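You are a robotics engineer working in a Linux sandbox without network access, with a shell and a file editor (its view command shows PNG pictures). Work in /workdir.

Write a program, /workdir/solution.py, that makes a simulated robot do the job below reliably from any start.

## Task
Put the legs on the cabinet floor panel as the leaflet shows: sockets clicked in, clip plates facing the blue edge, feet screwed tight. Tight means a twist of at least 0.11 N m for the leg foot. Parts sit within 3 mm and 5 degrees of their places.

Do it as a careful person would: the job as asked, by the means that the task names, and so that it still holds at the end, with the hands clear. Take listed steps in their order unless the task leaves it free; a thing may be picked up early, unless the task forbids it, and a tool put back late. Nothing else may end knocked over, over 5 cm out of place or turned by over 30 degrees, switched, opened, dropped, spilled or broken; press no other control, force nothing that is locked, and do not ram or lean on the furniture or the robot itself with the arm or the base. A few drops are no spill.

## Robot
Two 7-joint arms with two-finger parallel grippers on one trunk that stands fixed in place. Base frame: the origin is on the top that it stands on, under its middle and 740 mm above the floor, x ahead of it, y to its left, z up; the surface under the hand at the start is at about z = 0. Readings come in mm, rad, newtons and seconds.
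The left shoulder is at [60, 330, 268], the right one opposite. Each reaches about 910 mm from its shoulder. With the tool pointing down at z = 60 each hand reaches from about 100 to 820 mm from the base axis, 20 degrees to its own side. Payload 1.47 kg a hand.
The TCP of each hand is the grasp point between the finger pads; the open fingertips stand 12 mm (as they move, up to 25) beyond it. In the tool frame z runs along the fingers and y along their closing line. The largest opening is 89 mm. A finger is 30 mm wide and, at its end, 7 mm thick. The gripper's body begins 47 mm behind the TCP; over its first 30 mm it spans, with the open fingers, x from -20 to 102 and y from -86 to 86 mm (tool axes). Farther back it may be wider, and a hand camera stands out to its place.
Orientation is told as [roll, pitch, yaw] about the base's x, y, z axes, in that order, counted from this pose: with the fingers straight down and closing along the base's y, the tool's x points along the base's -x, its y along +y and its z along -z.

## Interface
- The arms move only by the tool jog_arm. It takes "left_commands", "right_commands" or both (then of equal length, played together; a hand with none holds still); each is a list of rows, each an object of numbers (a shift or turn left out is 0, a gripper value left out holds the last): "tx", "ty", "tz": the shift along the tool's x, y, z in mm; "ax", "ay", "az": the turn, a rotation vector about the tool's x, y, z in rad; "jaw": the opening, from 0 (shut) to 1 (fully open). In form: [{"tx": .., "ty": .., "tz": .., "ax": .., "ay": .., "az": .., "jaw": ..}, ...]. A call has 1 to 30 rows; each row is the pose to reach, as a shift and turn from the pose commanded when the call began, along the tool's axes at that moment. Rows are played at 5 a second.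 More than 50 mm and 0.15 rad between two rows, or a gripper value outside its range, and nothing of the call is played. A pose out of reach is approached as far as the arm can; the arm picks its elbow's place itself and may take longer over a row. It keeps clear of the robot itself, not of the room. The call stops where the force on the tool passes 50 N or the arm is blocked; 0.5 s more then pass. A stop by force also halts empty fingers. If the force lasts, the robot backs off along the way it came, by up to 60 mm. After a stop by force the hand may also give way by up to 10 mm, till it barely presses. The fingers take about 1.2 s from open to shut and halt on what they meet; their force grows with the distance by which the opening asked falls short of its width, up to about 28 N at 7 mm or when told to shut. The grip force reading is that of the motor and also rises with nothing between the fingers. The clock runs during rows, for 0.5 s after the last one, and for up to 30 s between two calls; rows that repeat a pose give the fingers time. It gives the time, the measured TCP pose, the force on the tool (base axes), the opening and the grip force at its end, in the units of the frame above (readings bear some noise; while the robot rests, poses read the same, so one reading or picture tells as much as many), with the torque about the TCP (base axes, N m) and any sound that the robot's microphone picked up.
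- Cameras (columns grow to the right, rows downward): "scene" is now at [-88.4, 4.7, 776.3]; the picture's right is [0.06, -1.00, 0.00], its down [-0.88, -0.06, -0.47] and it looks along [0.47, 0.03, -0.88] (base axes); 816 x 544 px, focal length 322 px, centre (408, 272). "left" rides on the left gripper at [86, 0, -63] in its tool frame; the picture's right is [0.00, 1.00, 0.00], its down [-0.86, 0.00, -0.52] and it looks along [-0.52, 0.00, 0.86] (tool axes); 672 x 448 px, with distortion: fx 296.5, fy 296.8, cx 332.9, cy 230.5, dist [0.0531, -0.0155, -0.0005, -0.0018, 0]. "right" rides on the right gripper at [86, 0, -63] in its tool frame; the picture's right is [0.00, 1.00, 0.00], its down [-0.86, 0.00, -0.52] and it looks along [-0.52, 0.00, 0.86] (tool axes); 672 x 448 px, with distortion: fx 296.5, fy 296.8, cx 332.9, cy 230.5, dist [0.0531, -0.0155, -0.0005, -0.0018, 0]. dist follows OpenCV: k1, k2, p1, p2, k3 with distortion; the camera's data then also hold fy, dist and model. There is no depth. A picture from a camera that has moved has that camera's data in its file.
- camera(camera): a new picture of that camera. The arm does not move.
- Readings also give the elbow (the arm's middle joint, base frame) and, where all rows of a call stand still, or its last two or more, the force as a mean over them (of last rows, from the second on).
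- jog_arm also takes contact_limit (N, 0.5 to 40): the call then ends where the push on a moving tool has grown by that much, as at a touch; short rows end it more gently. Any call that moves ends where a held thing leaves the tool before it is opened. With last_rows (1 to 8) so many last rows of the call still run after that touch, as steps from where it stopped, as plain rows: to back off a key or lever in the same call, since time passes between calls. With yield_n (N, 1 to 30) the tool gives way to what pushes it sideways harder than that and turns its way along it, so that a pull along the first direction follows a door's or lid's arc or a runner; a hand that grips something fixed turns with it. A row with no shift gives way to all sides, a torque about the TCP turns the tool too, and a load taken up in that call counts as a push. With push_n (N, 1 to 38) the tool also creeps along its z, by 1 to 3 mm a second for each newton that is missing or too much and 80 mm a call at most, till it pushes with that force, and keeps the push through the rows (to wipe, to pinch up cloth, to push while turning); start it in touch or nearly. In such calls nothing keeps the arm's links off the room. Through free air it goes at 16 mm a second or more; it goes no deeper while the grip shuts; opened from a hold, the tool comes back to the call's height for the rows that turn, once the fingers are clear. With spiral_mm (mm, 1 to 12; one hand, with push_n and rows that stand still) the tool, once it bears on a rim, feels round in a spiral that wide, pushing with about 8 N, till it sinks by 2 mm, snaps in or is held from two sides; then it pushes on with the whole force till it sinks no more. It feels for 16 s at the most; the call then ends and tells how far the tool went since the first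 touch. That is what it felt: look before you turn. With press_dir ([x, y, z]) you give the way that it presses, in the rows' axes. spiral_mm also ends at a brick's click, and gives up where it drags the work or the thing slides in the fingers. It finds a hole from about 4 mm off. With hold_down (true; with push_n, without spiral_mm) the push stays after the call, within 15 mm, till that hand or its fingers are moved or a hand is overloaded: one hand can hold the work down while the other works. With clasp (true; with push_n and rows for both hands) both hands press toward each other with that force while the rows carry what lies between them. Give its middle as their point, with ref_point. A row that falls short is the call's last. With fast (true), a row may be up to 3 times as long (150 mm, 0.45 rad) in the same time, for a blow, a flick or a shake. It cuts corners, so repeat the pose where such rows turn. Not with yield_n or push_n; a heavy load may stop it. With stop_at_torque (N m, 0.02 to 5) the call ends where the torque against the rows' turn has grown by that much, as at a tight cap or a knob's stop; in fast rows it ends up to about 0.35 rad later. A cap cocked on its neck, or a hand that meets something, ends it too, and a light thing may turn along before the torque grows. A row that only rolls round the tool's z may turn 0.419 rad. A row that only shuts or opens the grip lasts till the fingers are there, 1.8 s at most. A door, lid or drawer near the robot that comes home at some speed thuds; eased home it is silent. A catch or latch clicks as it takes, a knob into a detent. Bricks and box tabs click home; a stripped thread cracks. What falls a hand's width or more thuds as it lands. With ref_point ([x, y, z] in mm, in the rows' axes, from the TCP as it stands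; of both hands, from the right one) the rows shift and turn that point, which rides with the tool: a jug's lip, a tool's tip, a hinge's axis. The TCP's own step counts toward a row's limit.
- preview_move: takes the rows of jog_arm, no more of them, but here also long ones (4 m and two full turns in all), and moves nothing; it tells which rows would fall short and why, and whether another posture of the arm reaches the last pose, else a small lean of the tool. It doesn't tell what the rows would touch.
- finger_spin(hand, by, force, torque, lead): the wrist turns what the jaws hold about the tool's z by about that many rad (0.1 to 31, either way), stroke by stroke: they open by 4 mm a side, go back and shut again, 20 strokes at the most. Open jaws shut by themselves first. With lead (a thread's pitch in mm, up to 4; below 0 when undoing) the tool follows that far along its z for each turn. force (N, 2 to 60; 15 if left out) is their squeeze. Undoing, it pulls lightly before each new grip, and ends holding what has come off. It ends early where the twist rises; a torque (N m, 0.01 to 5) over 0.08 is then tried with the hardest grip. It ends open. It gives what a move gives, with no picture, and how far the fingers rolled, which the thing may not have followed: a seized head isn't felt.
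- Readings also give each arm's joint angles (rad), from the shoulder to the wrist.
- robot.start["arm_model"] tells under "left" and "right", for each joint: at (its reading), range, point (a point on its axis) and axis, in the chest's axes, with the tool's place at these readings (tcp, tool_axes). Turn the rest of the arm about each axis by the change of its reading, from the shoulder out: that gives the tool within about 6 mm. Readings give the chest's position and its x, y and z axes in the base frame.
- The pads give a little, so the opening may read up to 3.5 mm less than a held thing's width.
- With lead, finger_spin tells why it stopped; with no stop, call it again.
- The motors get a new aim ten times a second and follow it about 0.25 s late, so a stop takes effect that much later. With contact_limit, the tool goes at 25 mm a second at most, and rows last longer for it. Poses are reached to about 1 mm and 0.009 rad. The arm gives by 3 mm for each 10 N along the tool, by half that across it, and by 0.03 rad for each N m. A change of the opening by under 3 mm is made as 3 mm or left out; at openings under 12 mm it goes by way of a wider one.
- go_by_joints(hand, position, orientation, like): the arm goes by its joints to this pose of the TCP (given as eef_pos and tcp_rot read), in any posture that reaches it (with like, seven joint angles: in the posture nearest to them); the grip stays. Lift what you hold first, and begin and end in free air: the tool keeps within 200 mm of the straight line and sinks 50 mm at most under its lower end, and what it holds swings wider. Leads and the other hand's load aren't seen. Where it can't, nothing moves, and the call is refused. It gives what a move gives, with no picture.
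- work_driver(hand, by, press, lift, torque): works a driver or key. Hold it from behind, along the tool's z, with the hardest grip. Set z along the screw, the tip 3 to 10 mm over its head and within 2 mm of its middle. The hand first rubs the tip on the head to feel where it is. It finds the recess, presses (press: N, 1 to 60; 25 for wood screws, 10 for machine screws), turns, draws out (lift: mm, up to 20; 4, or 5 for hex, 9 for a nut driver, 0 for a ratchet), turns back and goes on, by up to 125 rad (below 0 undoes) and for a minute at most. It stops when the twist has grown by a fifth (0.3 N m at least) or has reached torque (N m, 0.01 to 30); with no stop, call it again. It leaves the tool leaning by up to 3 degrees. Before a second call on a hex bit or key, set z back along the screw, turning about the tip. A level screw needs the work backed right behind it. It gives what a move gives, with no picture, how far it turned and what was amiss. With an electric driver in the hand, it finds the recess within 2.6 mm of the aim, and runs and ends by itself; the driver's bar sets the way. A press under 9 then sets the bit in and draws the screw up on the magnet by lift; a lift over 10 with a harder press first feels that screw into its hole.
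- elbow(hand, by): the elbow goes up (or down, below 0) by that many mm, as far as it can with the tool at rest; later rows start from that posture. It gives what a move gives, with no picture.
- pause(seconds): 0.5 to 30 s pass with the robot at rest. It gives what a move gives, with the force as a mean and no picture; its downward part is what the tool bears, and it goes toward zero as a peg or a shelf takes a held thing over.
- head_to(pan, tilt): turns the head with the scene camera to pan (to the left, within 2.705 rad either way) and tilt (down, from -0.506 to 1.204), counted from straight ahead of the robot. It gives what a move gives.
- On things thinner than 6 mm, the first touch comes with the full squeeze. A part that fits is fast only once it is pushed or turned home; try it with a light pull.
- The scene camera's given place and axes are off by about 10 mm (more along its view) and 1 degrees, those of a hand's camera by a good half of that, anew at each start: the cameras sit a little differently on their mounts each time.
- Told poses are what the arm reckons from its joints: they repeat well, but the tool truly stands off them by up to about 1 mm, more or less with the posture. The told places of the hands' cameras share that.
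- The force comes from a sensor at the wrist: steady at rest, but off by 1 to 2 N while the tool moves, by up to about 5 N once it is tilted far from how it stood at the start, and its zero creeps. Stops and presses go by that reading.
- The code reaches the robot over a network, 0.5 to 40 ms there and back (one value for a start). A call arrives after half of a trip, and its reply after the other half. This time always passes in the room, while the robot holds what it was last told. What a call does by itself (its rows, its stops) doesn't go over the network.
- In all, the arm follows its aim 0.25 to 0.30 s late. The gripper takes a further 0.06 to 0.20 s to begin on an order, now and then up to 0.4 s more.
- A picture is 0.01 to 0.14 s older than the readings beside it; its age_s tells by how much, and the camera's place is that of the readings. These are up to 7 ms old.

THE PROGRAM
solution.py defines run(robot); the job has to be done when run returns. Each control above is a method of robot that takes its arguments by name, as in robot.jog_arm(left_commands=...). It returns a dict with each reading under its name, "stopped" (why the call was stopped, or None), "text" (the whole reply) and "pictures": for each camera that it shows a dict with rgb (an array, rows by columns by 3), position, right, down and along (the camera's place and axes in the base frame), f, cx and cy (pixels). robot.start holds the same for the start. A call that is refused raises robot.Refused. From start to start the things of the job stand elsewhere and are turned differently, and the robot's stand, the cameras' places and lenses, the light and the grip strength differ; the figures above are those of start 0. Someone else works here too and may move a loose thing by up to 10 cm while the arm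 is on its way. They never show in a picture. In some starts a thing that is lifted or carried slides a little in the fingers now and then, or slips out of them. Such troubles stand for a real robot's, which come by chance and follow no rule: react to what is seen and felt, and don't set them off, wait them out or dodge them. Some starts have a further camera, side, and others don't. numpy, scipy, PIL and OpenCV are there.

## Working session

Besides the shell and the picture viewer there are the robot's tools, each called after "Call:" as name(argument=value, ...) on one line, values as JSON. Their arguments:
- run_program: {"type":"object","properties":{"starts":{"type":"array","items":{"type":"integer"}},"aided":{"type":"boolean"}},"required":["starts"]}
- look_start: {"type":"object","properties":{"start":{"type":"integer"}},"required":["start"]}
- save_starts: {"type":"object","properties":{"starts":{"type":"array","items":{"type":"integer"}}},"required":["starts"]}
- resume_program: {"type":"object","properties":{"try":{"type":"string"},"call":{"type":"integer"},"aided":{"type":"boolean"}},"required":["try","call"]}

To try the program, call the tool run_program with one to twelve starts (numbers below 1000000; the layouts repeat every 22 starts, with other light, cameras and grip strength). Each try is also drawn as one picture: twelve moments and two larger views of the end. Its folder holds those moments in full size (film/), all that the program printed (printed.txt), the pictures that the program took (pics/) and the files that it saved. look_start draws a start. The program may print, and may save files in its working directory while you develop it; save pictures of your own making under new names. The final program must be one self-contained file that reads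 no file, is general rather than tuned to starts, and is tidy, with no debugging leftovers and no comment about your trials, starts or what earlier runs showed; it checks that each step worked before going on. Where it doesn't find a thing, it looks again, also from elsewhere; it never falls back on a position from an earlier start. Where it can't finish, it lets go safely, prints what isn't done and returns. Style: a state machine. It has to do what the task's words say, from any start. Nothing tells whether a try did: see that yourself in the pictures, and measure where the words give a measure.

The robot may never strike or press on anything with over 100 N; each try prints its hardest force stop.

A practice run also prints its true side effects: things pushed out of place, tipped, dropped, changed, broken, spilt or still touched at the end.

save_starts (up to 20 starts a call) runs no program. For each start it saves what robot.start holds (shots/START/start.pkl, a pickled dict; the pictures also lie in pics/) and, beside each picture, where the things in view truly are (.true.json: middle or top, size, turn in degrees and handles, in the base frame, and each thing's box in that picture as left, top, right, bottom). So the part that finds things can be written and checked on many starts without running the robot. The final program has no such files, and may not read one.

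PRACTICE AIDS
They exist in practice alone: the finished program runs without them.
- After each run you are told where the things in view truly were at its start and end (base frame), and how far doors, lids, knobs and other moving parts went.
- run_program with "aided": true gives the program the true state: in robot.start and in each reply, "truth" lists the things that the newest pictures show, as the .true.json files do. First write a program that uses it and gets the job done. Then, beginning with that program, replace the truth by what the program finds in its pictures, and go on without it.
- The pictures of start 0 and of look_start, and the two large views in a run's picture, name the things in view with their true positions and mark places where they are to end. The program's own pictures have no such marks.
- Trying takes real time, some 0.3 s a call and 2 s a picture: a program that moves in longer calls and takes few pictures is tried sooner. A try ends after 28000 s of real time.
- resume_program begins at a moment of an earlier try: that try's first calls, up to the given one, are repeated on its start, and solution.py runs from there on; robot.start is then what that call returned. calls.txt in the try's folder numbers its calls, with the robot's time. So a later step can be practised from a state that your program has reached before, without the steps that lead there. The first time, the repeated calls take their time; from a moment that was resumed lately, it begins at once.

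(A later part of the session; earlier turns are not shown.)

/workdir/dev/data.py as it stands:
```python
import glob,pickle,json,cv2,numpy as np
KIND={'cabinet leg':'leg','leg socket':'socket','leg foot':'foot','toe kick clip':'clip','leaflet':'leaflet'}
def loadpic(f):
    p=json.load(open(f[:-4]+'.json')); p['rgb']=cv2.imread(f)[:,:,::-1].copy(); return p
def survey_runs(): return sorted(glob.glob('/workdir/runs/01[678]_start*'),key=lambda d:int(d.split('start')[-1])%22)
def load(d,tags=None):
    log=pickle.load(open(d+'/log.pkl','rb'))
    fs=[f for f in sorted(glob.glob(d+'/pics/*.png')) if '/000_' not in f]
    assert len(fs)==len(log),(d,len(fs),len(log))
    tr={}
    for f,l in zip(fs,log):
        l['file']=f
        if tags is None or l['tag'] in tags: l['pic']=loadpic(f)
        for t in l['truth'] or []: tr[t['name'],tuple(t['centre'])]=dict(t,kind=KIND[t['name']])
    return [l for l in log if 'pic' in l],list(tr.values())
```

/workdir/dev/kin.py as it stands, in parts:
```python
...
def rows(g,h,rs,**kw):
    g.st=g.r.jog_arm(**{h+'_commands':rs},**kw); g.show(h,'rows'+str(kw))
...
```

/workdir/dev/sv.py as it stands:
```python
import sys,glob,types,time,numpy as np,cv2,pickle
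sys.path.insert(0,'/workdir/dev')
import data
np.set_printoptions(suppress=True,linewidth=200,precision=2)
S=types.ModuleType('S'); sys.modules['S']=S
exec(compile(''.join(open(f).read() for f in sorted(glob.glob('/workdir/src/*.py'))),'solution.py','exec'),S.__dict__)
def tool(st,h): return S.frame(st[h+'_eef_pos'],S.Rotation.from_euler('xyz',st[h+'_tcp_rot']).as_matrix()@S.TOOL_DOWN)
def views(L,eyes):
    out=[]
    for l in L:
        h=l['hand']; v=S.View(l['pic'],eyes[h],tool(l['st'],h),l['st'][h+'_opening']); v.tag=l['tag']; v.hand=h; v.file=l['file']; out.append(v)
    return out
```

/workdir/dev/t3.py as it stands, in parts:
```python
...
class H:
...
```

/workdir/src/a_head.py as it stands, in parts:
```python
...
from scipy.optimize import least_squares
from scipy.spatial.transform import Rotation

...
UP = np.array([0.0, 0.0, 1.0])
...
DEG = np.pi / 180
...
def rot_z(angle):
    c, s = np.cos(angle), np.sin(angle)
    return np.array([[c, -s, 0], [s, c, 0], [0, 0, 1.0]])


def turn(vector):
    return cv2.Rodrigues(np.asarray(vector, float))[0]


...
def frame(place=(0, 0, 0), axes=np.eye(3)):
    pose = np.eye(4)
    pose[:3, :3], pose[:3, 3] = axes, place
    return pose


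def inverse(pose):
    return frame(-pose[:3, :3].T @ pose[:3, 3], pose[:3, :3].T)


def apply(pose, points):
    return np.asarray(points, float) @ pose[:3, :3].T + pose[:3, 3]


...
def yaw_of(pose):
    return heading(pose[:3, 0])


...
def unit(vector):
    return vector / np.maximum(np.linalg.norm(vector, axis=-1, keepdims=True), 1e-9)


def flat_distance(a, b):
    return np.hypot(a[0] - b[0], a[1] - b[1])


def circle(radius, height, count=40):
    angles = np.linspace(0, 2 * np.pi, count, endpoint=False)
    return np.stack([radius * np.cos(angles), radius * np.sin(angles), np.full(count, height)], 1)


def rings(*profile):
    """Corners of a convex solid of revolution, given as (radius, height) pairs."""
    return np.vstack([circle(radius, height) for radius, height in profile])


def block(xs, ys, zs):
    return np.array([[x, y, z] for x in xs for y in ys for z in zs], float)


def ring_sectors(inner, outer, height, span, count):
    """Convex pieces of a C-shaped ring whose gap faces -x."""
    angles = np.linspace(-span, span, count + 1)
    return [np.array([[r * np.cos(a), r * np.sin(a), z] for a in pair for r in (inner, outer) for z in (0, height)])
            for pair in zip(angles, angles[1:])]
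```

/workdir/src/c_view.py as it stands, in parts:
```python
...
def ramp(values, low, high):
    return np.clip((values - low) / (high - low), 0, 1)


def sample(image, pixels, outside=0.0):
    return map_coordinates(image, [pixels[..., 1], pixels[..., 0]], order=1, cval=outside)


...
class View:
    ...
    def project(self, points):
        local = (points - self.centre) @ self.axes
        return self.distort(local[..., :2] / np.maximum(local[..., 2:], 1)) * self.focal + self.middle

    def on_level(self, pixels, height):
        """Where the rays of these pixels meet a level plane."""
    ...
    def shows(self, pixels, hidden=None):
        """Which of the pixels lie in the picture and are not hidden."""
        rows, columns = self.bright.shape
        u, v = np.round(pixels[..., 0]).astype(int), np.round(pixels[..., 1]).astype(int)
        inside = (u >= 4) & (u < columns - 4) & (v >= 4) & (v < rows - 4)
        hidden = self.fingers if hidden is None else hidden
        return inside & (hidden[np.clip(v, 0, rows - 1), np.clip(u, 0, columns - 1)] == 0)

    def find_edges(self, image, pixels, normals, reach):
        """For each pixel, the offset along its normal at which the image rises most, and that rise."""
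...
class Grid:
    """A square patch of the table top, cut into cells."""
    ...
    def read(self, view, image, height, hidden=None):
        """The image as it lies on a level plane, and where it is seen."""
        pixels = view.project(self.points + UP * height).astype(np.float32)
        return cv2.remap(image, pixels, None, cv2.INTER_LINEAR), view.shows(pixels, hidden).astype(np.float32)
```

View /workdir/view/a.png

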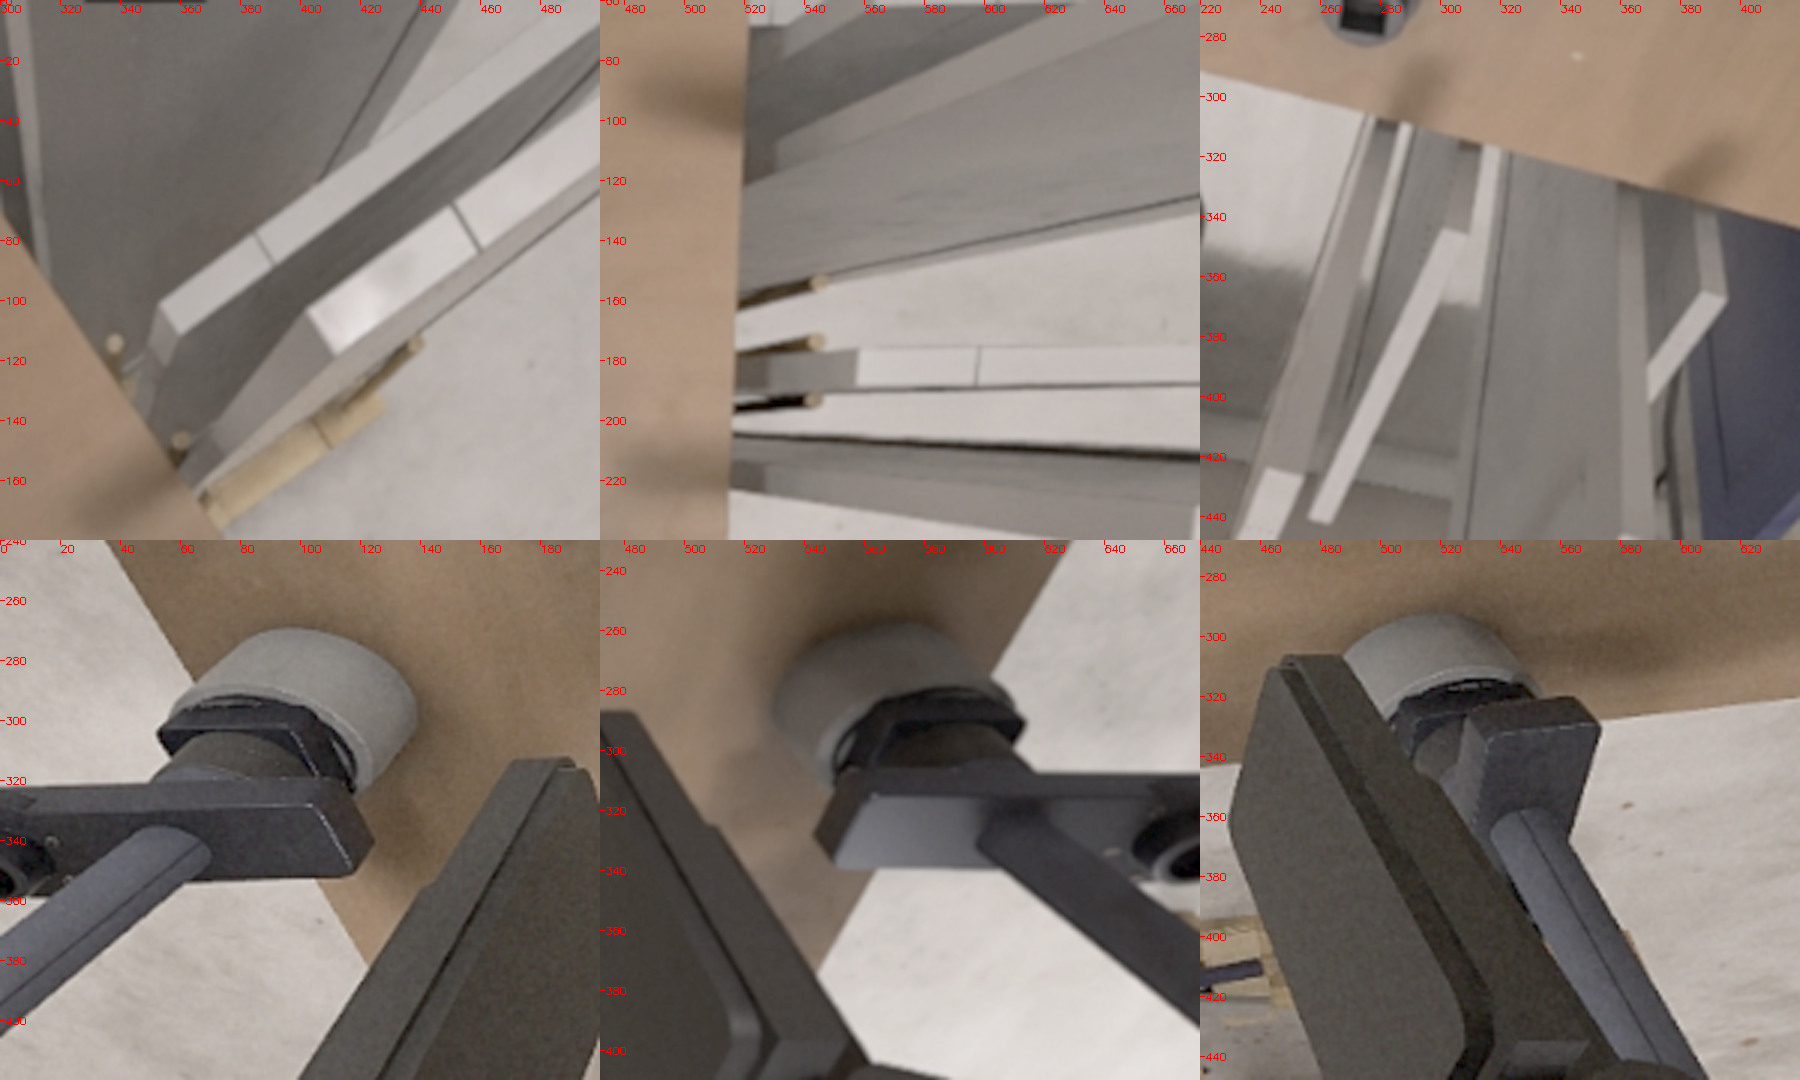

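```bash
cd /workdir/dev; python3 - <<'E'
import sys; sys.path.insert(0,'/workdir/dev')
from sv import *
C=pickle.load(open('/workdir/dev/cal.pkl','rb'))
d='/workdir/runs/016_start1'
L,T=data.load(d); eyes={h:S.Eye(*C[d]['eyes'][h]) for h in S.HANDS}; V={int(v.file.split('/')[-1][:3]):v for v in views(L,eyes)}
def tri(**o):
    A=0;b=0
    for k,uv in o.items():
        v=V[int(k[1:])]; r=S.unit(v.on_level(np.array(uv,float),0)-v.centre); M=np.eye(3)-np.outer(r,r); A=A+M; b=b+M@v.centre
    p=np.linalg.solve(A,b); return p,[ (V[int(k[1:])].project(p)-uv).round(1) for k,uv in o.items()]
print('door2',tri(v35=(353,101),v37=(558,176),v47=(310,347)))
print('door1',tri(v35=(402,102),v47=(254,426)))
print('table edge',V[37].on_level(np.array([[521,60.],[514,240]]),0))
print('block',tri(v19=(104,328),v42=(549,338)),tri(v19=(117,351),v42=(563,315)))
print('post',tri(v19=(55,343),v42=(610,327),v17=(550,365)))
for k,uv in ((19,(0,385)),(42,(672,372)),(17,(592,448))):
    v=V[k]; r=v.on_level(np.array(uv,float),0)-v.centre; print(v.centre+r*(0-v.centre[1])/r[1])
import json
for s in range(22):
    st=pickle.load(open(f'/workdir/shots/{s}/start.pkl','rb')); print(s,np.round(st['pictures']['scene']['position']),st['head pan, tilt'],st['left_eef_pos'],st['right_eef_pos'],st['left_tcp_rot'],st['right_tcp_rot'])
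E
```

```text
door2 (array([ 486.06, -659.75,   47.33]), [array([-0.5, -0.2]), array([ 0.5, -0.5]), array([-0.7, -0.4])])
door1 (array([ 416.69, -661.51,  194.75]), [array([0.3, 0.4]), array([0.3, 0.1])])
table edge [[ 673.2  -626.96    0.  ]
 [ 386.59 -627.37    0.  ]]
block (array([ 70.36,  25.08, 106.35]), [array([ 0.2, -0.1]), array([0.2, 0.1])]) (array([ 69.32, -24.77, 106.49]), [array([-0.3,  0.2]), array([-0.3, -0.2])])
post (array([ -5.99,  -2.24, 108.05]), [array([1.2, 0.8]), array([1.2, 0.4]), array([-1.6, -0.4])])
[-24.77   0.   170.81]
[-28.73   0.   175.93]
[-35.83  -0.   209.44]
0 [-88.   5. 776.] [0.065, 1.077] [415.5, 203.9, 286.5] [364.6, -142.9, 335.8] [0.0, 0.0, 0.0] [0.0, 0.0, 0.0]Traceback (most recent call last):
  File "<stdin>", line 20, in <module>
KeyError: 'head pan, tilt'
```

```bash
cd /workdir; python3 - <<'E'
s=open('src/a_head.py').read()
s=s.replace('from scipy.spatial.transform import Rotation','from scipy.spatial import ConvexHull\nfrom scipy.spatial.transform import Rotation')
s=s.replace('''def ring_sectors(''','''def studs(*profile):
    """A few points on each of these (radius, height) circles."""
    return np.vstack([circle(radius, height, 10) for radius, height in profile])


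def ring_sectors(''')
open('src/a_head.py','w').write(s)
E
cat > src/b_things.py <<'E'
# ---------------------------------------------------------------------------------- the things

PANEL_HALF = np.array([140.0, 200.0])
PANEL_TOP = 19.0
HOLE_RADIUS = 17.3
# Panel frame: x runs from the blue edge to the back. The two front holes come first.
HOLES = np.array([[-85.0, 140.0], [-85.0, -140.0], [85.0, 140.0], [85.0, -140.0]])
CLAMPS = [block((-22, 22), (side * 190, side * 231), (0, 28)) for side in (1, -1)]
LEAFLET = np.vstack([block((-96.5, 96.5), (-210, 210), (0,)), block((38, 42), (-210, 210), (265,))])
SQUARE_HALF = 13.2


@dataclass(eq=False)
class Kind:
    """A sort of part. Its frame has the origin in the middle of its underside."""
    name: str
    count: int
    pieces: list          # convex pieces of its shape
    inner: np.ndarray     # points that lie just inside it
    dark: bool
    height: float


SOCKET = Kind("socket", 4, [rings((17.2, 0), (17.2, 10.5)), rings((29, 10.5), (29, 15.5)), rings((23, 15.5), (23, 35))],
              studs((14, 2), (26, 13), (20, 33), (8, 25)), True, 35)
LEG = Kind("leg", 4, [block((-12.5, 12.5), (-12.5, 12.5), (0, 18)), rings((19, 18), (19, 78), (15, 82)),
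                      rings((14, 82), (14, 105))], studs((10, 3), (16, 22), (16, 50), (16, 76), (11, 102)), True, 105)
CLIP = Kind("clip", 2, ring_sectors(20, 24, 20, 135 * DEG, 12) + [block((23, 31), (-6, 6), (0, 20)),
                                                                block((31, 35), (-25, 25), (0, 20))],
            np.vstack([circle(22, 17, 24)[np.r_[0:9, 16:24]], block((33,), np.linspace(-22, 22, 9), (17,))]), False, 20)
FOOT = Kind("foot", 4, [rings((20, 0), (20, 26)), rings((26.6, 26), (26.6, 38))],
            studs((16, 3), (24, 28), (24, 36), (10, 36)), False, 38)
KINDS = (SOCKET, LEG, CLIP, FOOT)


@dataclass(eq=False)
class Part:
    kind: Kind
    pose: np.ndarray
    score: float = 1.0        # how well its outline agreed with the picture
    seen_from: float = 0.0    # distance of the camera that measured it
    hole: int = None          # where it is fitted, or None while it is loose

    def pieces(self):
        return [apply(self.pose, piece) for piece in self.kind.pieces]

    def middle(self):
        return apply(self.pose, UP * self.kind.height / 2)


def finger_reach(opening):
    """How far the fingertips stand beyond the TCP."""
    return np.sqrt(55.0 ** 2 - (opening / 2 - 8.9) ** 2) - 30.0


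def finger_pieces(opening):
    """Convex pieces of the fingers and their links, in the tool frame."""
    pad, tip = opening / 2, finger_reach(opening)
    elbow_y, elbow_z = 56 + 0.35 * opening, tip - 73 - 0.08 * opening
    pieces = []
    for side in (1, -1):
        pieces.append(block((-15, 15), (side * pad, side * (pad + 7)), (tip - 10, tip)))
        pieces.append(block((-16, 16), (side * pad, side * (pad + 15)), (tip - 45, tip - 9)))
        pieces.append(np.vstack([block((-17, 17), (side * pad, side * (pad + 19)), (tip - 40,)),
                                 block((-17, 17), (side * max(pad - 16, 0), side * elbow_y), (elbow_z,))]))
    return pieces


E
cat > src/e_find.py <<'E'
# ------------------------------------------------------------------------------- finding parts

def outline(view, pieces, pose, hidden):
    """Points on the silhouette of these pieces, with their pixels and outward normals."""
    points, normals, hulls = [], [], []
    for piece in pieces:
        pixels = view.project(apply(pose, piece))
        order = cv2.convexHull(pixels.astype(np.float32), returnPoints=False)[:, 0]
        sides = np.roll(pixels[order], -1, 0) - pixels[order]
        outward = unit(sides[:, ::-1] * (1, -1))
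        hulls.append((outward, (outward * pixels[order]).sum(1)))
        lengths = np.r_[0, np.cumsum(np.linalg.norm(sides, axis=1))]
        at = np.interp(np.arange(1, lengths[-1], max(2.5, lengths[-1] / 150)), lengths, np.arange(len(lengths)))
        side, share = at.astype(int), (at % 1)[:, None]
        points.append(piece[order[side]] * (1 - share) + piece[np.roll(order, -1)[side]] * share)
        normals.append(outward[side])
    points, normals = np.vstack(points), np.vstack(normals)
    pixels = view.project(apply(pose, points))
    free = np.all([((pixels + normals * step) @ outward.T - levels).max(1) > 0
                   for outward, levels in hulls for step in (0.5, 2.5)], 0)
    shown = free & view.shows(pixels, hidden)
    return points[shown], pixels[shown], normals[shown], shown.sum() / max(free.sum(), 1)


def fit_outline(view, pieces, image, pose, pivot, spread, hidden, reaches):
    """Move a pose till the silhouette lies on the edges where the image rises outward.

    The pose shifts and turns in the pivot frame; spread tells how far it may be off along each of
    the six freedoms. Gives the pose, the share of the outline that lies on an edge, and the share shown."""
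    spread, values, local = np.array(spread, float), np.zeros(6), inverse(pivot) @ pose

    def moved(v):
        return pivot @ frame(v[:3] * spread[:3], turn(v[3:] * spread[3:])) @ local

    for reach in reaches:
        points, pixels, normals, shown = outline(view, pieces, moved(values), hidden)
        if len(points) < 12:
            return pose, 0.0, shown
        offsets, rise = view.find_edges(image, pixels, normals, reach)
        strength = ramp(rise, 0.02, max(0.05, 0.6 * np.median(rise)))
        found = (pixels * normals).sum(1) + offsets

        def misses(v):
            return (view.project(apply(moved(v), points)) * normals).sum(1) - found

        miss = misses(values)
        slopes = np.stack([(misses(values + 0.01 * step) - miss) / 0.01 for step in np.eye(6)], 1)
        change = np.zeros(6)
        for scale in reach * np.array([1, 0.5, 0.25, 0.2, 0.2]):
            weight = 0.5 * strength / (1 + ((miss + slopes @ change) / scale) ** 2)
            change = -np.linalg.solve((slopes.T * weight) @ slopes + np.eye(6), slopes.T @ (weight * miss) + values)
        values = values + change
    return moved(values), np.mean(strength * ramp(-np.abs(misses(values)), -1.6, -0.8)), shown


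def fit_part(view, kind, pose, pivot, spread, hidden, reaches=(8, 5, 3, 2.5)):
    """Fit a part's pose; its score is high where both its outline and its colour agree."""
    image = view.bright if kind.dark else -view.pale
    pose, agreement, shown = fit_outline(view, kind.pieces, image, pose, pivot, spread, hidden, reaches)
    part = Part(kind, pose, seen_from=np.linalg.norm(pose[:3, 3] - view.centre) / max(shown, 0.05))
    part.score = agreement * filled(view, kind, apply(pose, kind.inner), hidden) * ramp(shown, 0.2, 0.45)
    return part


def filled(view, kind, points, hidden):
    """The share of these points that show the kind's colour; the last axis but one is averaged."""
    pixels = view.project(points)
    shown = view.shows(pixels, hidden)
    tone = sample(view.dark if kind.dark else view.light, pixels)
    return (tone * shown).sum(-1) / np.maximum(shown.sum(-1), 0.35 * shown.shape[-1])


def propose(view, kind, spots, hidden):
    """Poses, standing on some of these spots, at which the kind's colour fills the kind's shape."""
    if kind is CLIP:
        spots = spots[filled(view, kind, spots[:, None] + circle(22, 17, 12), hidden) > 0.3]
        spots = spots[filled(view, kind, spots[:, None] + circle(5, 10, 5), hidden) < 0.4]
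        yaws = np.arange(0, 360, 10) * DEG
    else:
        spots = spots[filled(view, kind, spots[:, None] + UP * kind.height * np.array([[0.1], [0.5], [0.9]]), hidden) > 0.6]
        yaws = [0.0]
    if not len(spots):
        return []
    scores = np.stack([filled(view, kind, spots[:, None] + kind.inner @ rot_z(yaw).T, hidden) for yaw in yaws], 1)
    best, poses = scores.max(1), []
    while best.max() > (0.6 if kind is CLIP else 0.8) and len(poses) < 12:
        index = best.argmax()
        near = np.linalg.norm(spots - spots[index], axis=1) < 18
        poses.append(frame(spots[near & (best > best[index] - 0.02)].mean(0), rot_z(yaws[scores[index].argmax()])))
        best[near] = 0
    return poses


def fit_standing(view, kind, pose, hidden):
    """Fit a part that stands on the table or the panel."""
    return fit_part(view, kind, pose, pose, (8, 8, 0, 0, 0, 0.3 if kind in (LEG, CLIP) else 0), hidden)


def find_parts(view, spots, hidden):
    """The parts that this view shows standing on any of the spots."""
    guesses = [fit_standing(view, kind, pose, hidden) for kind in KINDS for pose in propose(view, kind, spots, hidden)]
    parts, taken = [], np.zeros(hidden.shape, np.uint8)
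    for part in sorted(guesses, key=lambda part: -part.score):
        cover = view.cover(part.pieces())
        if part.score > 0.5 and (cover & taken).sum() < 0.5 * cover.sum():
            parts.append(part)
            taken |= cover
    return parts


def square_yaw(view, pose, hidden):
    """The pose of a socket, turned so that its axes run along the sides of its square hole."""
    along = np.linspace(-9, 9, 13)
    yaws = np.arange(0, 360) * DEG
    steps = 0
    for across, sign in ((1.0, 1), (-1.0, -1)):
        side = block((SQUARE_HALF + across,), along, (SOCKET.height,))
        pixels = view.project(np.stack([apply(pose, side @ rot_z(yaw).T) for yaw in yaws]))
        steps = steps + sign * np.log(sample(view.bright, pixels) + 0.03) * view.shows(pixels, hidden)
    score = np.abs(np.median(steps, 1) + steps.mean(1)).reshape(4, 90).sum(0)
    near = score.argmax() + np.arange(-8, 9)
    weight = np.clip(score[near % 90] - 0.8 * score.max(), 0, None) + 1e-9
    return pose @ frame(axes=rot_z(weight @ near / weight.sum() * DEG))


E
cat > src/f_room.py <<'E'
# ------------------------------------------------------------------------------------ the room

SHOULDER = {"left": np.array([60.0, 330.0, 268.0]), "right": np.array([60.0, -330.0, 268.0])}
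MAST = [rings((54, 0), (54, 85)), block((-160, 72), (-27, 27), (80, 108)),
        np.vstack([circle(20, 108, 8) + (-6, 0, 0), circle(20, 700, 8) + (-185, 0, 0)])]
ARM_FEET = [piece + (*shoulder[:2], 0) for shoulder in SHOULDER.values()
            for piece in (rings((65, 0), (65, 14)), rings((52, 0), (52, 300)), block((-105, 0), (-28, 28), (10, 70)))]


class Solid:
    """A convex obstacle."""

    def __init__(self, corners):
        self.planes = np.unique(ConvexHull(corners).equations.round(3), axis=0)
        self.low, self.high = corners.min(0), corners.max(0)

    def gaps(self, points):
        """Distances of the points from it, never told too large."""
        gaps = np.linalg.norm(np.maximum(np.maximum(self.low - points, points - self.high), 0), axis=-1)
        near = gaps < 90
        outside = (points[near] @ self.planes[:, :3].T + self.planes[:, 3]).max(-1, initial=-np.inf)
        gaps[near] = np.where(gaps[near] > 0, np.maximum(outside, gaps[near]), outside)
        return gaps


def find_leaflet(views, panel):
    """Pose of the leaflet that stands behind the panel, or None."""
    best = (0.35, None)
    base = block(np.linspace(-92, -40, 4), np.linspace(-205, 205, 12), (0,))
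    around = np.vstack([block((-102,), np.linspace(-205, 205, 12), (0,)), block(np.linspace(-90, 30, 6), (-218, 218), (0,))])
    for yaw in np.arange(-12, 13, 3) * DEG:
        places = block(np.arange(230, 340, 5), np.arange(-120, 121, 5), (0,))
        shares = []
        for points in (base, around):
            total, seen = 0, 1e-3
            for view in views:
                pixels = view.project(apply(panel, places[:, None] + points @ rot_z(yaw).T))
                total, seen = total + sample(view.wood, pixels) * view.shows(pixels), seen + view.shows(pixels)
            shares.append((total / seen).mean(1))
        scores = shares[1] - shares[0]
        if scores.max() > best[0]:
            best = (scores.max(), panel @ frame(places[scores.argmax()], rot_z(yaw)))
    return best[1]


def find_table(views, panel):
    """Corners of the rectangle of wood that the panel lies on."""
    grid = Grid((350, 0), 900, 6)
    total, seen = 0, 1e-3
    for view in views:
        value, shown = grid.read(view, view.wood, 0)
        shown *= np.linalg.norm(grid.points - view.centre, axis=-1) < 750
        total, seen = total + value * shown, seen + shown
    wood = cv2.morphologyEx((total > 0.6 * seen).astype(np.uint8), cv2.MORPH_OPEN, np.ones((7, 7), np.uint8))
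    labels = cv2.connectedComponents(wood)[1]
    top = labels == labels.flat[np.linalg.norm(grid.points - panel[:3, 3], axis=-1).argmin()]
    return cv2.boxPoints(cv2.minAreaRect(grid.points[top][:, :2].astype(np.float32)))


class Room:
    """What is known of the table and of everything on it."""

    def __init__(self, panel, leaflet, table):
        self.panel, self.parts = panel, []
        self.rim = ConvexHull(table).equations
        self.standing = MAST + ARM_FEET + [apply(panel, clamp) for clamp in CLAMPS]
        if leaflet is not None:
            self.standing.append(apply(leaflet, LEAFLET))
        board = apply(panel, block(PANEL_HALF[0] * np.array([-1, 1]), PANEL_HALF[1] * np.array([-1, 1]), (0, PANEL_TOP)))
        self.fixed = [Solid(corners) for corners in self.standing + [board]]
        spots = Grid(table.mean(0), 900, 4).points.reshape(-1, 3)
        self.spots = spots[self.beyond_rim(spots) < 0]
        self.spots[:, 2] = self.level(self.spots)

    def beyond_rim(self, points):
        return (points[..., :2] @ self.rim[:, :2].T + self.rim[:, 2]).max(-1)

    def level(self, points):
        """Height of the surface under the points."""
        return PANEL_TOP * (np.abs(apply(inverse(self.panel), points)[..., :2]) < PANEL_HALF).all(-1)

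    def hidden(self, view, but=None):
        """Mask of the pixels that show the fingers, the fixed things or fitted parts."""
        fitted = [piece for part in self.parts if part.hole is not None and part is not but for piece in part.pieces()]
        return view.fingers | view.cover(self.standing + fitted, 3)

    def loose(self, kind=None):
        return [part for part in self.parts if part.hole is None and kind in (None, part.kind)]

    def take_in(self, view, hidden):
        """Bring the list of loose parts up to date with a view."""
        spots = self.spots[np.linalg.norm(self.spots - view.centre, axis=1) < 1.7 * view.centre[2]]
        found = find_parts(view, spots[view.shows(view.project(spots), view.fingers * 0)], hidden)
        for part in self.loose():
            pixels = view.project(apply(part.pose, part.kind.inner))
            shown = view.shows(pixels, hidden)
            if shown.mean() > 0.7 and sample(view.wood, pixels[shown]).mean() > 0.6:
                self.parts.remove(part)
        for part in found:
            same = [old for old in self.loose() if flat_distance(old.middle(), part.middle()) < 30]
            if not same:
                self.parts.append(part)
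            elif (part.score / part.seen_from > same[0].score / same[0].seen_from
                  or part.score > 0.75 and part.kind is same[0].kind and flat_distance(same[0].middle(), part.middle()) > 8):
                vars(same[0]).update(vars(part))
        return found


E
cat > dev/t7.py <<'E'
from sv import *
C=pickle.load(open('cal.pkl','rb')); R=data.survey_runs(); sel=[int(a) for a in sys.argv[1:]] or range(22)
for k in sel:
    d=R[k]; L,T=data.load(d); eyes={h:S.Eye(*C[d]['eyes'][h]) for h in S.HANDS}; V=views(L,eyes); P=C[d]['panel']
    top=[v for v in V if v.tag[:3] in('top','par')]
    t=time.time(); lf=S.find_leaflet(top,P); tb=S.find_table(top,P); room=S.Room(P,lf,tb); t1=time.time()
    tl=[t for t in T if t['kind']=='leaflet'][0]
    o=f"{k} leaf {None if lf is None else (lf[:2,3]-tl['centre'][:2]).round()} {None if lf is None else round(S.yaw_of(lf)/S.DEG-tl['yaw']-90)} table {tb.round().astype(int).tolist()} {t1-t:.1f}s"
    parts=[t for t in T if t['kind']!='leaflet']; bad=[]
    for v in top:
        for p in room.take_in(v,room.hidden(v)):
            q=min(parts,key=lambda t:S.flat_distance(t['centre'],p.middle()))
            if q['kind']!=p.kind.name or S.flat_distance(q['centre'],p.middle())>12: bad.append((v.file[-13:],p.kind.name,p.middle()[:2].round().tolist(),round(p.score,2)))
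    print(o,f'{time.time()-t1:.1f}s n',len(room.parts),'rim gap',round(min(-room.beyond_rim(np.array(t['centre'])) for t in parts)))
    if bad: print('    false',bad)
    for t in parts:
        c=[p for p in room.parts if p.kind.name==t['kind'] and S.flat_distance(t['centre'],p.middle())<12]
        if not c: print('    MISSED',t['kind'],t['centre'])
        elif c[0].score<.7: print('    weak',t['kind'],t['centre'],round(c[0].score,2))
E
cd dev; python3 t7.py
```

```text
0 leaf [64.  2.] 3 table [[-70, -534], [728, -534], [728, 672], [-70, 672]] 0.6s 3.1s n 7 rim gap 95
    MISSED leg [295.0, 476.0, 52.0]
    MISSED leg [443.0, -160.0, 52.0]
    MISSED leg [418.0, 347.0, 52.0]
    MISSED leg [64.0, -204.0, 52.0]
    MISSED socket [432.0, 455.0, 18.0]
    weak socket [198.0, -167.0, 18.0] 0.54
    weak foot [236.0, -417.0, 19.0] 0.69
    MISSED socket [185.0, 304.0, 18.0]
    MISSED socket [549.0, -232.0, 18.0]
1 leaf [63.  4.] 7 table [[-70, -648], [728, -648], [728, 570], [-70, 570]] 0.8s 3.1s n 9 rim gap 64
    false [('/007_left.png', 'leg', [416.0, 463.0], np.float64(0.55))]
    MISSED leg [664.0, 284.0, 52.0]
    MISSED leg [596.0, -390.0, 52.0]
    MISSED leg [434.0, 341.0, 52.0]
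    MISSED leg [194.0, -201.0, 52.0]
    MISSED socket [416.0, 451.0, 18.0]
    MISSED socket [379.0, -520.0, 18.0]
    weak foot [113.0, -462.0, 19.0] 0.66
2 leaf [62.  5.] 7 table [[-118, 624], [-118, -582], [680, -582], [680, 624]] 0.8s 3.2s n 7 rim gap 109
    false [('037_right.png', 'leg', [514.0, -325.0], np.float64(0.63))]
    MISSED leg [345.0, 343.0, 52.0]
    MISSED leg [526.0, -429.0, 52.0]
    MISSED leg [470.0, 431.0, 52.0]
    MISSED leg [418.0, -321.0, 52.0]
    MISSED socket [340.0, 435.0, 18.0]
    MISSED socket [571.0, 327.0, 18.0]
    MISSED socket [383.0, -236.0, 18.0]
3 leaf [65.  4.] 3 table [[-70, -528], [728, -528], [728, 672], [-70, 672]] 0.8s 3.5s n 7 rim gap 102
    false [('/010_left.png', 'leg', [342.0, 340.0], np.float64(0.57))]
    MISSED leg [447.0, 366.0, 52.0]
    MISSED leg [318.0, -149.0, 53.0]
    MISSED leg [517.0, 434.0, 52.0]
    MISSED leg [352.0, -212.0, 52.0]
    MISSED socket [331.0, 348.0, 18.0]
    MISSED socket [258.0, -321.0, 18.0]
    MISSED socket [492.0, 570.0, 18.0]
    MISSED socket [527.0, -189.0, 18.0]
4 leaf [70. 10.] 7 table [[-70, -648], [728, -648], [728, 570], [-70, 570]] 0.7s 3.0s n 9 rim gap 104
    weak leg [367.0, 271.0, 52.0] 0.5
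    MISSED leg [397.0, -464.0, 52.0]
    MISSED leg [305.0, 339.0, 52.0]
    MISSED leg [509.0, -455.0, 52.0]
    MISSED socket [119.0, -8.0, 18.0]
    weak socket [435.0, -264.0, 18.0] 0.62
    MISSED socket [250.0, 215.0, 18.0]
    weak socket [361.0, -375.0, 18.0] 0.66
5 leaf [51.  1.] 3 table [[-118, 720], [-118, -480], [680, -480], [680, 720]] 0.8s 3.2s n 10 rim gap 77
    false [('/012_left.png', 'foot', [262.0, -407.0], np.float64(0.53))]
    MISSED leg [195.0, 339.0, 52.0]
    MISSED leg [478.0, -230.0, 52.0]
    MISSED leg [482.0, -305.0, 52.0]
    MISSED socket [548.0, 434.0, 18.0]
6 leaf [56. 10.] 3 table [[-70, 570], [-70, -648], [728, -648], [728, 570]] 0.6s 3.5s n 11 rim gap 92
    false [('/010_left.png', 'leg', [484.0, 269.0], np.float64(0.56)), ('036_right.png', 'leg', [677.0, -644.0], np.float64(0.64)), ('040_right.png', 'clip', [368.0, 463.0], np.float64(0.51))]
    weak leg [372.0, 326.0, 52.0] 0.59
    MISSED leg [323.0, -265.0, 52.0]
    MISSED leg [570.0, 281.0, 52.0]
    MISSED leg [530.0, -510.0, 52.0]
    MISSED socket [483.0, 258.0, 18.0]
    MISSED socket [384.0, -556.0, 18.0]
7 leaf [60.  2.] 5 table [[-70, -528], [728, -528], [728, 672], [-70, 672]] 0.6s 2.8s n 9 rim gap 91
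    MISSED leg [520.0, 398.0, 52.0]
    MISSED leg [455.0, -351.0, 52.0]
    MISSED leg [416.0, 450.0, 52.0]
    MISSED leg [614.0, -319.0, 52.0]
    MISSED socket [514.0, -182.0, 18.0]
8 leaf [68.  0.] 1 table [[-70, -528], [728, -528], [728, 672], [-70, 672]] 0.7s 2.6s n 9 rim gap 109
    false [('/007_left.png', 'leg', [421.0, 509.0], np.float64(0.53)), ('/010_left.png', 'clip', [174.0, 105.0], np.float64(0.52))]
    MISSED leg [578.0, 497.0, 52.0]
    MISSED leg [531.0, -253.0, 52.0]
    MISSED leg [419.0, 309.0, 52.0]
    MISSED leg [618.0, -209.0, 52.0]
    MISSED socket [425.0, 498.0, 18.0]
9 leaf [51.  5.] 3 table [[-112, 618], [-112, -594], [680, -594], [680, 618]] 0.8s 3.3s n 9 rim gap 111
    false [('035_right.png', 'foot', [496.0, 2.0], np.float64(0.55))]
    MISSED leg [198.0, 393.0, 52.0]
    MISSED leg [351.0, -199.0, 53.0]
    MISSED leg [251.0, 252.0, 52.0]
    MISSED leg [365.0, -457.0, 52.0]
    MISSED socket [406.0, 269.0, 18.0]
    MISSED socket [453.0, -301.0, 18.0]
10 leaf [67.  5.] 6 table [[-70, -528], [728, -528], [728, 672], [-70, 672]] 0.6s 2.7s n 8 rim gap 92
    MISSED leg [479.0, 289.0, 52.0]
    MISSED leg [553.0, -209.0, 52.0]
    MISSED leg [556.0, 350.0, 52.0]
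    MISSED leg [284.0, -168.0, 52.0]
    MISSED socket [429.0, 551.0, 18.0]
    MISSED socket [456.0, -430.0, 18.0]
11 leaf [45.  4.] 0 table [[-166, -432], [626, -432], [626, 768], [-166, 768]] 0.7s 2.8s n 8 rim gap 86
    MISSED leg [383.0, 615.0, 52.0]
    MISSED leg [324.0, -237.0, 52.0]
    MISSED clip [55.0, -132.0, 10.0]
    MISSED leg [182.0, 552.0, 52.0]
    MISSED leg [53.0, -204.0, 52.0]
    MISSED socket [540.0, 462.0, 18.0]
    weak socket [240.0, -168.0, 18.0] 0.69
12 leaf [62. -6.] -1 table [[-118, -588], [680, -588], [680, 624], [-118, 624]] 0.6s 3.0s n 10 rim gap 77
    false [('/008_left.png', 'foot', [533.0, 232.0], np.float64(0.52)), ('/034_left.png', 'clip', [540.0, 216.0], np.float64(0.51)), ('038_right.png', 'clip', [115.0, 214.0], np.float64(0.53))]
    MISSED leg [352.0, 261.0, 52.0]
    MISSED leg [386.0, -309.0, 52.0]
    MISSED leg [603.0, 336.0, 52.0]
    MISSED leg [86.0, -197.0, 52.0]
    MISSED socket [286.0, -484.0, 18.0]
    MISSED socket [519.0, 452.0, 18.0]
13 leaf None None table [[-394, -12], [455, -861], [1049, -267], [200, 582]] 0.6s 3.4s n 10 rim gap 105
    MISSED leg [154.0, 169.0, 52.0]
    MISSED leg [739.0, -106.0, 52.0]
    weak clip [541.0, -460.0, 10.0] 0.66
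    weak leg [209.0, 125.0, 52.0] 0.57
    MISSED leg [696.0, -298.0, 52.0]
    weak socket [483.0, -321.0, 18.0] 0.54
    MISSED socket [635.0, -238.0, 18.0]
14 leaf [64.  4.] 6 table [[-125, -480], [680, -484], [686, 720], [-118, 724]] 0.6s 2.8s n 8 rim gap 71
    false [('/034_left.png', 'leg', [312.0, 533.0], np.float64(0.5))]
    MISSED leg [39.0, 488.0, 52.0]
    MISSED leg [69.0, -180.0, 52.0]
    MISSED leg [476.0, 481.0, 52.0]
    MISSED leg [295.0, -411.0, 52.0]
    MISSED socket [241.0, 437.0, 18.0]
    MISSED socket [269.0, -140.0, 18.0]
    MISSED socket [307.0, 543.0, 18.0]
15 leaf [77. -2.] 2 table [[-64, -642], [728, -642], [728, 570], [-64, 570]] 0.6s 2.8s n 9 rim gap 132
    false [('/008_left.png', 'foot', [583.0, 94.0], np.float64(0.57)), ('/010_left.png', 'foot', [584.0, 95.0], np.float64(0.56))]
    MISSED leg [542.0, 438.0, 52.0]
    MISSED leg [455.0, -250.0, 52.0]
    MISSED leg [147.0, -227.0, 52.0]
    MISSED socket [113.0, 61.0, 18.0]
    MISSED socket [514.0, -509.0, 18.0]
    MISSED socket [384.0, 229.0, 18.0]
16 leaf [60.  3.] 3 table [[-118, 720], [-118, -480], [686, -480], [686, 720]] 0.6s 2.9s n 8 rim gap 71
    false [('/008_left.png', 'leg', [171.0, 631.0], np.float64(0.61))]
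    MISSED leg [364.0, 602.0, 52.0]
    MISSED leg [386.0, -118.0, 52.0]
    MISSED leg [202.0, 339.0, 52.0]
    MISSED leg [209.0, -406.0, 52.0]
    weak foot [121.0, 76.0, 19.0] 0.57
    MISSED socket [374.0, -409.0, 18.0]
    MISSED socket [469.0, -222.0, 18.0]
17 leaf [65.  1.] 3 table [[-70, -528], [728, -528], [728, 672], [-70, 672]] 0.6s 2.6s n 8 rim gap 109
    MISSED leg [439.0, 289.0, 52.0]
    MISSED leg [384.0, -302.0, 52.0]
    MISSED leg [346.0, 395.0, 52.0]
    MISSED leg [331.0, -237.0, 52.0]
    MISSED socket [413.0, -392.0, 18.0]
    MISSED socket [434.0, 391.0, 18.0]
    weak socket [542.0, -220.0, 18.0] 0.67
18 leaf [43. -1.] 0 table [[-173, -479], [626, -484], [633, 720], [-166, 724]] 0.6s 2.6s n 10 rim gap 100
    MISSED leg [305.0, 485.0, 52.0]
    MISSED leg [320.0, 382.0, 52.0]
    MISSED leg [29.0, -112.0, 52.0]
    MISSED socket [130.0, -177.0, 18.0]
19 leaf [68. -3.] 1 table [[-70, -528], [728, -528], [728, 672], [-70, 672]] 0.6s 2.5s n 10 rim gap 65
    false [('/007_left.png', 'leg', [404.0, 466.0], np.float64(0.56))]
    MISSED leg [263.0, -151.0, 52.0]
    MISSED leg [571.0, 420.0, 52.0]
    MISSED leg [453.0, -342.0, 52.0]
    MISSED socket [403.0, 455.0, 18.0]
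    MISSED socket [84.0, -201.0, 18.0]
20 leaf [55.  5.] -1 table [[-70, -642], [728, -642], [728, 570], [-70, 570]] 0.6s 2.8s n 10 rim gap 79
    false [('035_right.png', 'leg', [378.0, -468.0], np.float64(0.58)), ('035_right.png', 'leg', [677.0, -645.0], np.float64(0.52))]
    MISSED leg [440.0, 358.0, 52.0]
    MISSED leg [485.0, -347.0, 52.0]
    MISSED leg [473.0, 252.0, 52.0]
    MISSED leg [649.0, -428.0, 52.0]
    MISSED socket [372.0, -457.0, 18.0]
    MISSED socket [383.0, 274.0, 18.0]
21 leaf [68.  4.] 2 table [[-70, 672], [-70, -528], [728, -528], [728, 672]] 0.6s 2.6s n 7 rim gap 102
    MISSED leg [626.0, -204.0, 52.0]
    MISSED leg [466.0, 533.0, 52.0]
    MISSED leg [325.0, -284.0, 52.0]
    MISSED socket [282.0, 378.0, 18.0]
    MISSED socket [455.0, -338.0, 18.0]
    MISSED socket [363.0, 533.0, 18.0]
    MISSED socket [338.0, -415.0, 18.0]
```

```bash
cd /workdir/dev; cat > t8.py <<'E'
from sv import *
C=pickle.load(open('cal.pkl','rb')); R=data.survey_runs(); rows=[]
for a in sys.argv[1:]:
    k,h,tag=a.split(':'); d=R[int(k)]; L,T=data.load(d,[tag]); eyes={h:S.Eye(*C[d]['eyes'][h]) for h in S.HANDS}
    v=[v for v in views(L,eyes) if v.hand[0]==h][0]
    cl=np.dstack([v.dark,v.light,v.wood*.6])*255
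    rows.append(np.hstack([v.rgb[:,:,::-1],cl.astype(np.uint8)]))
cv2.imwrite('../view/a.png',np.vstack(rows))
E
python3 t8.py 1:l:top0 21:r:top0 13:r:top0
```

```text
(no output)
```

View /workdir/view/a.png

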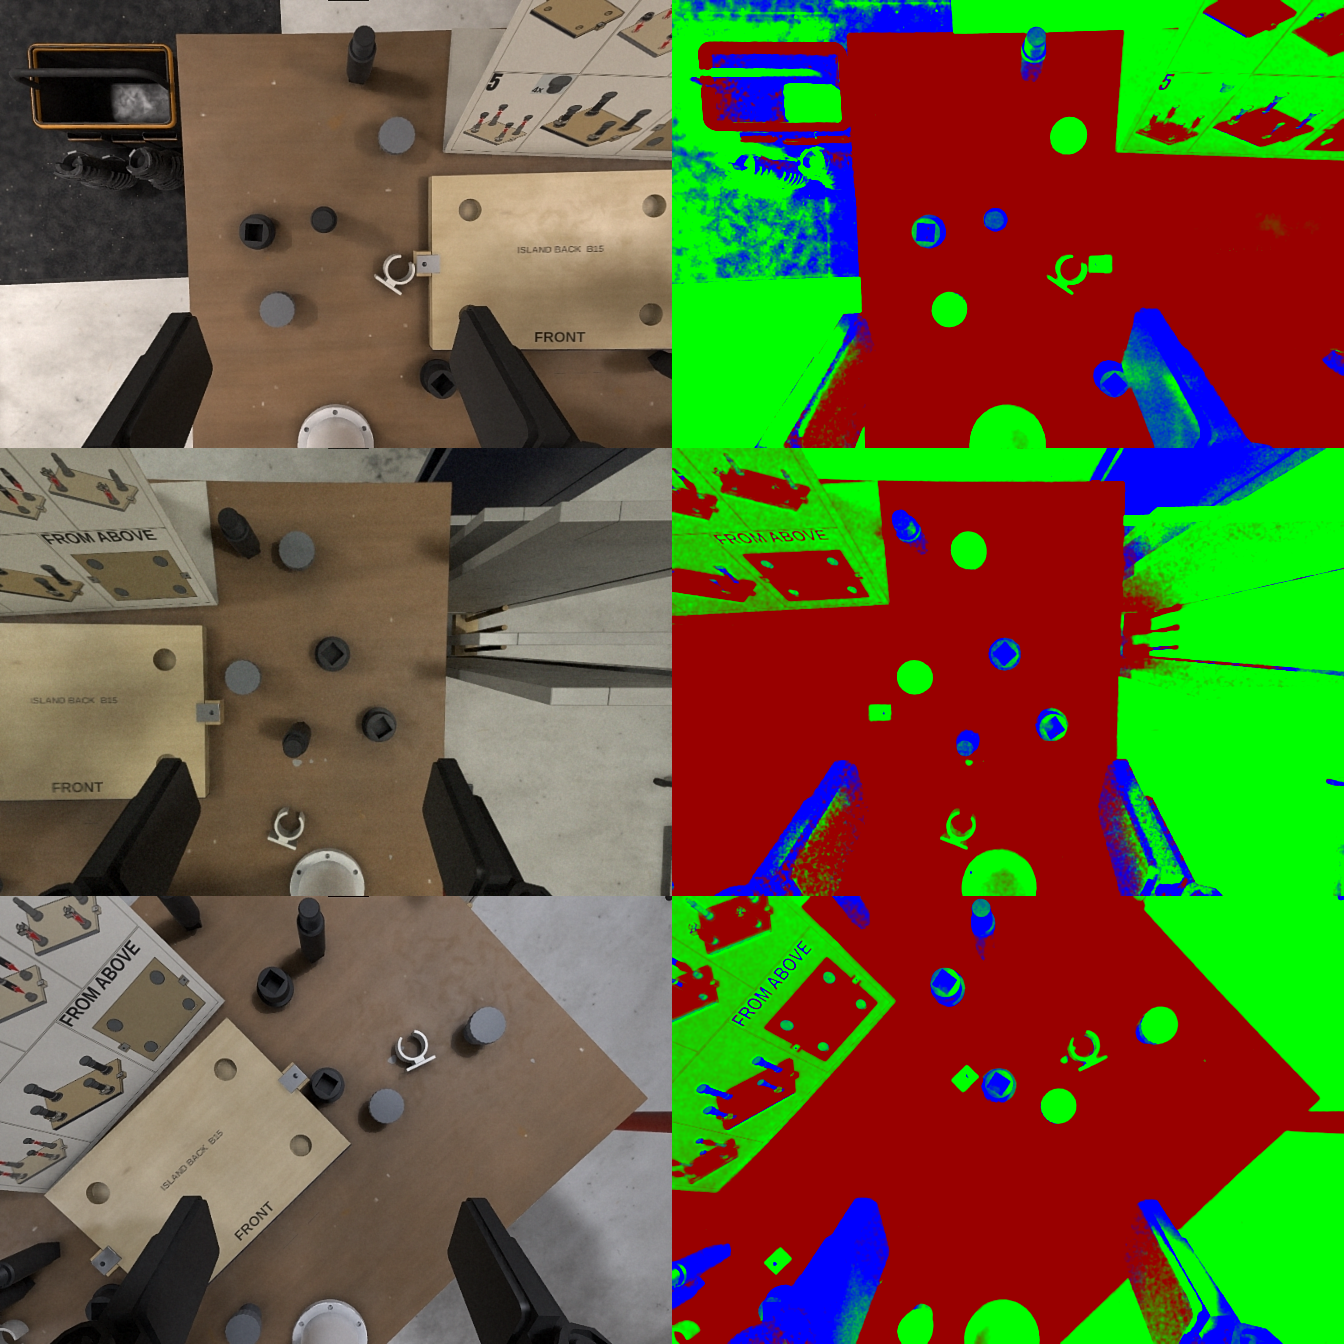

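```bash
cd /workdir/dev; cat > t9.py <<'E'
from sv import *
C=pickle.load(open('cal.pkl','rb')); R=data.survey_runs(); K={k.name:k for k in S.KINDS}
D={n:[] for n in list(K)+['near','table']}
for d in R:
    L,T=data.load(d,['top0','top-35','park','vert0','vert100']); eyes={h:S.Eye(*C[d]['eyes'][h]) for h in S.HANDS}; V=views(L,eyes); P=C[d]['panel']
    lf=[t for t in T if t['kind']=='leaflet'][0]; lf=S.frame((*lf['centre'][:2],0),S.rot_z((lf['yaw']+90)*S.DEG))
    room=S.Room(P,lf,S.find_table(V,P))
    for v in V:
        hid=room.hidden(v); im=cv2.GaussianBlur(v.rgb.astype(np.float32),(0,0),.8)*v.eye.gain
        px=v.project(room.spots[room.spots[:,2]==0][::7]); px=px[v.shows(px,hid)]
        tb=np.median(S.sample(v.bright,px)); tw=np.median(S.sample(v.warm/v.bright,px))
        F=np.dstack([(im[...,0]-im[...,2])/(im.mean(2)+.02)/tw,im.mean(2)/tb]); al=np.zeros_like(hid)
        for t in T:
            if t['kind']=='leaflet': continue
            p=S.Part(K[t['kind']],S.truth_pose(t) if hasattr(S,'truth_pose') else truth_pose(t))
            if np.linalg.norm(p.middle()-v.centre)>650: continue
            m=v.cover(p.pieces()); al|=m
            D[t['kind']].append(F[(cv2.erode(m,np.ones((3,3) if t['kind']=='clip' else (5,5)))>0)&(hid==0)][::3])
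        near=(cv2.dilate(al,np.ones((13,13)))>0)&(cv2.dilate(al,np.ones((5,5)))==0)&(hid==0)
        D['near'].append(F[near][::3]); D['table'].append(F[px[:,1].astype(int),px[:,0].astype(int)])
    print(d[-2:],round(tb,2),round(tw,2),end='; ')
ims=[]
for n,x in D.items():
    x=np.vstack(x); H=np.histogram2d(x[:,1],x[:,0],bins=(240,200),range=((0,2.4),(-.5,1.5)))[0]
    im=cv2.applyColorMap((255*np.log1p(H)/np.log1p(H.max())).astype(np.uint8)[::-1],cv2.COLORMAP_TURBO); im=cv2.resize(im,None,fx=2,fy=2,interpolation=0)
    for u in (0,.5,1): cv2.line(im,(int((u+.5)*200),0),(int((u+.5)*200),480),(255,255,255))
    for u in (.5,1,1.5,2): cv2.line(im,(0,int(480-u*200)),(400,int(480-u*200)),(255,255,255))
    cv2.putText(im,n,(5,20),0,.7,(255,255,255),2); ims.append(im)
cv2.imwrite('../view/a.png',np.vstack([np.hstack(ims[:3]),np.hstack(ims[3:])]))
E
cat >> sv.py <<'E'
def truth_pose(t):
    yaw=(t['yaw']-(90 if t['kind']=='clip' else 0))*S.DEG; K={k.name:k for k in S.KINDS}[t['kind']]
    return S.frame((t['centre'][0],t['centre'][1],t['foot_top_z'][0]),S.rot_z(yaw))@S.frame((-7.5 if t['kind']=='clip' else 0,0,0))
E
python3 t9.py
```

```text
44 0.52 0.51; t1 0.6 0.49; 46 0.57 0.52; t3 0.55 0.5; 48 0.65 0.49; 49 0.58 0.52; 50 0.63 0.49; 51 0.66 0.49; 52 0.65 0.49; 53 0.63 0.5; 54 0.65 0.5; 11 0.59 0.49; 56 0.62 0.49; 13 0.59 0.47; 58 0.61 0.5; 59 0.66 0.47; 60 0.54 0.49; 61 0.65 0.48; 62 0.62 0.49; 63 0.57 0.5; 64 0.61 0.5; 65 0.6 0.5; 
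```

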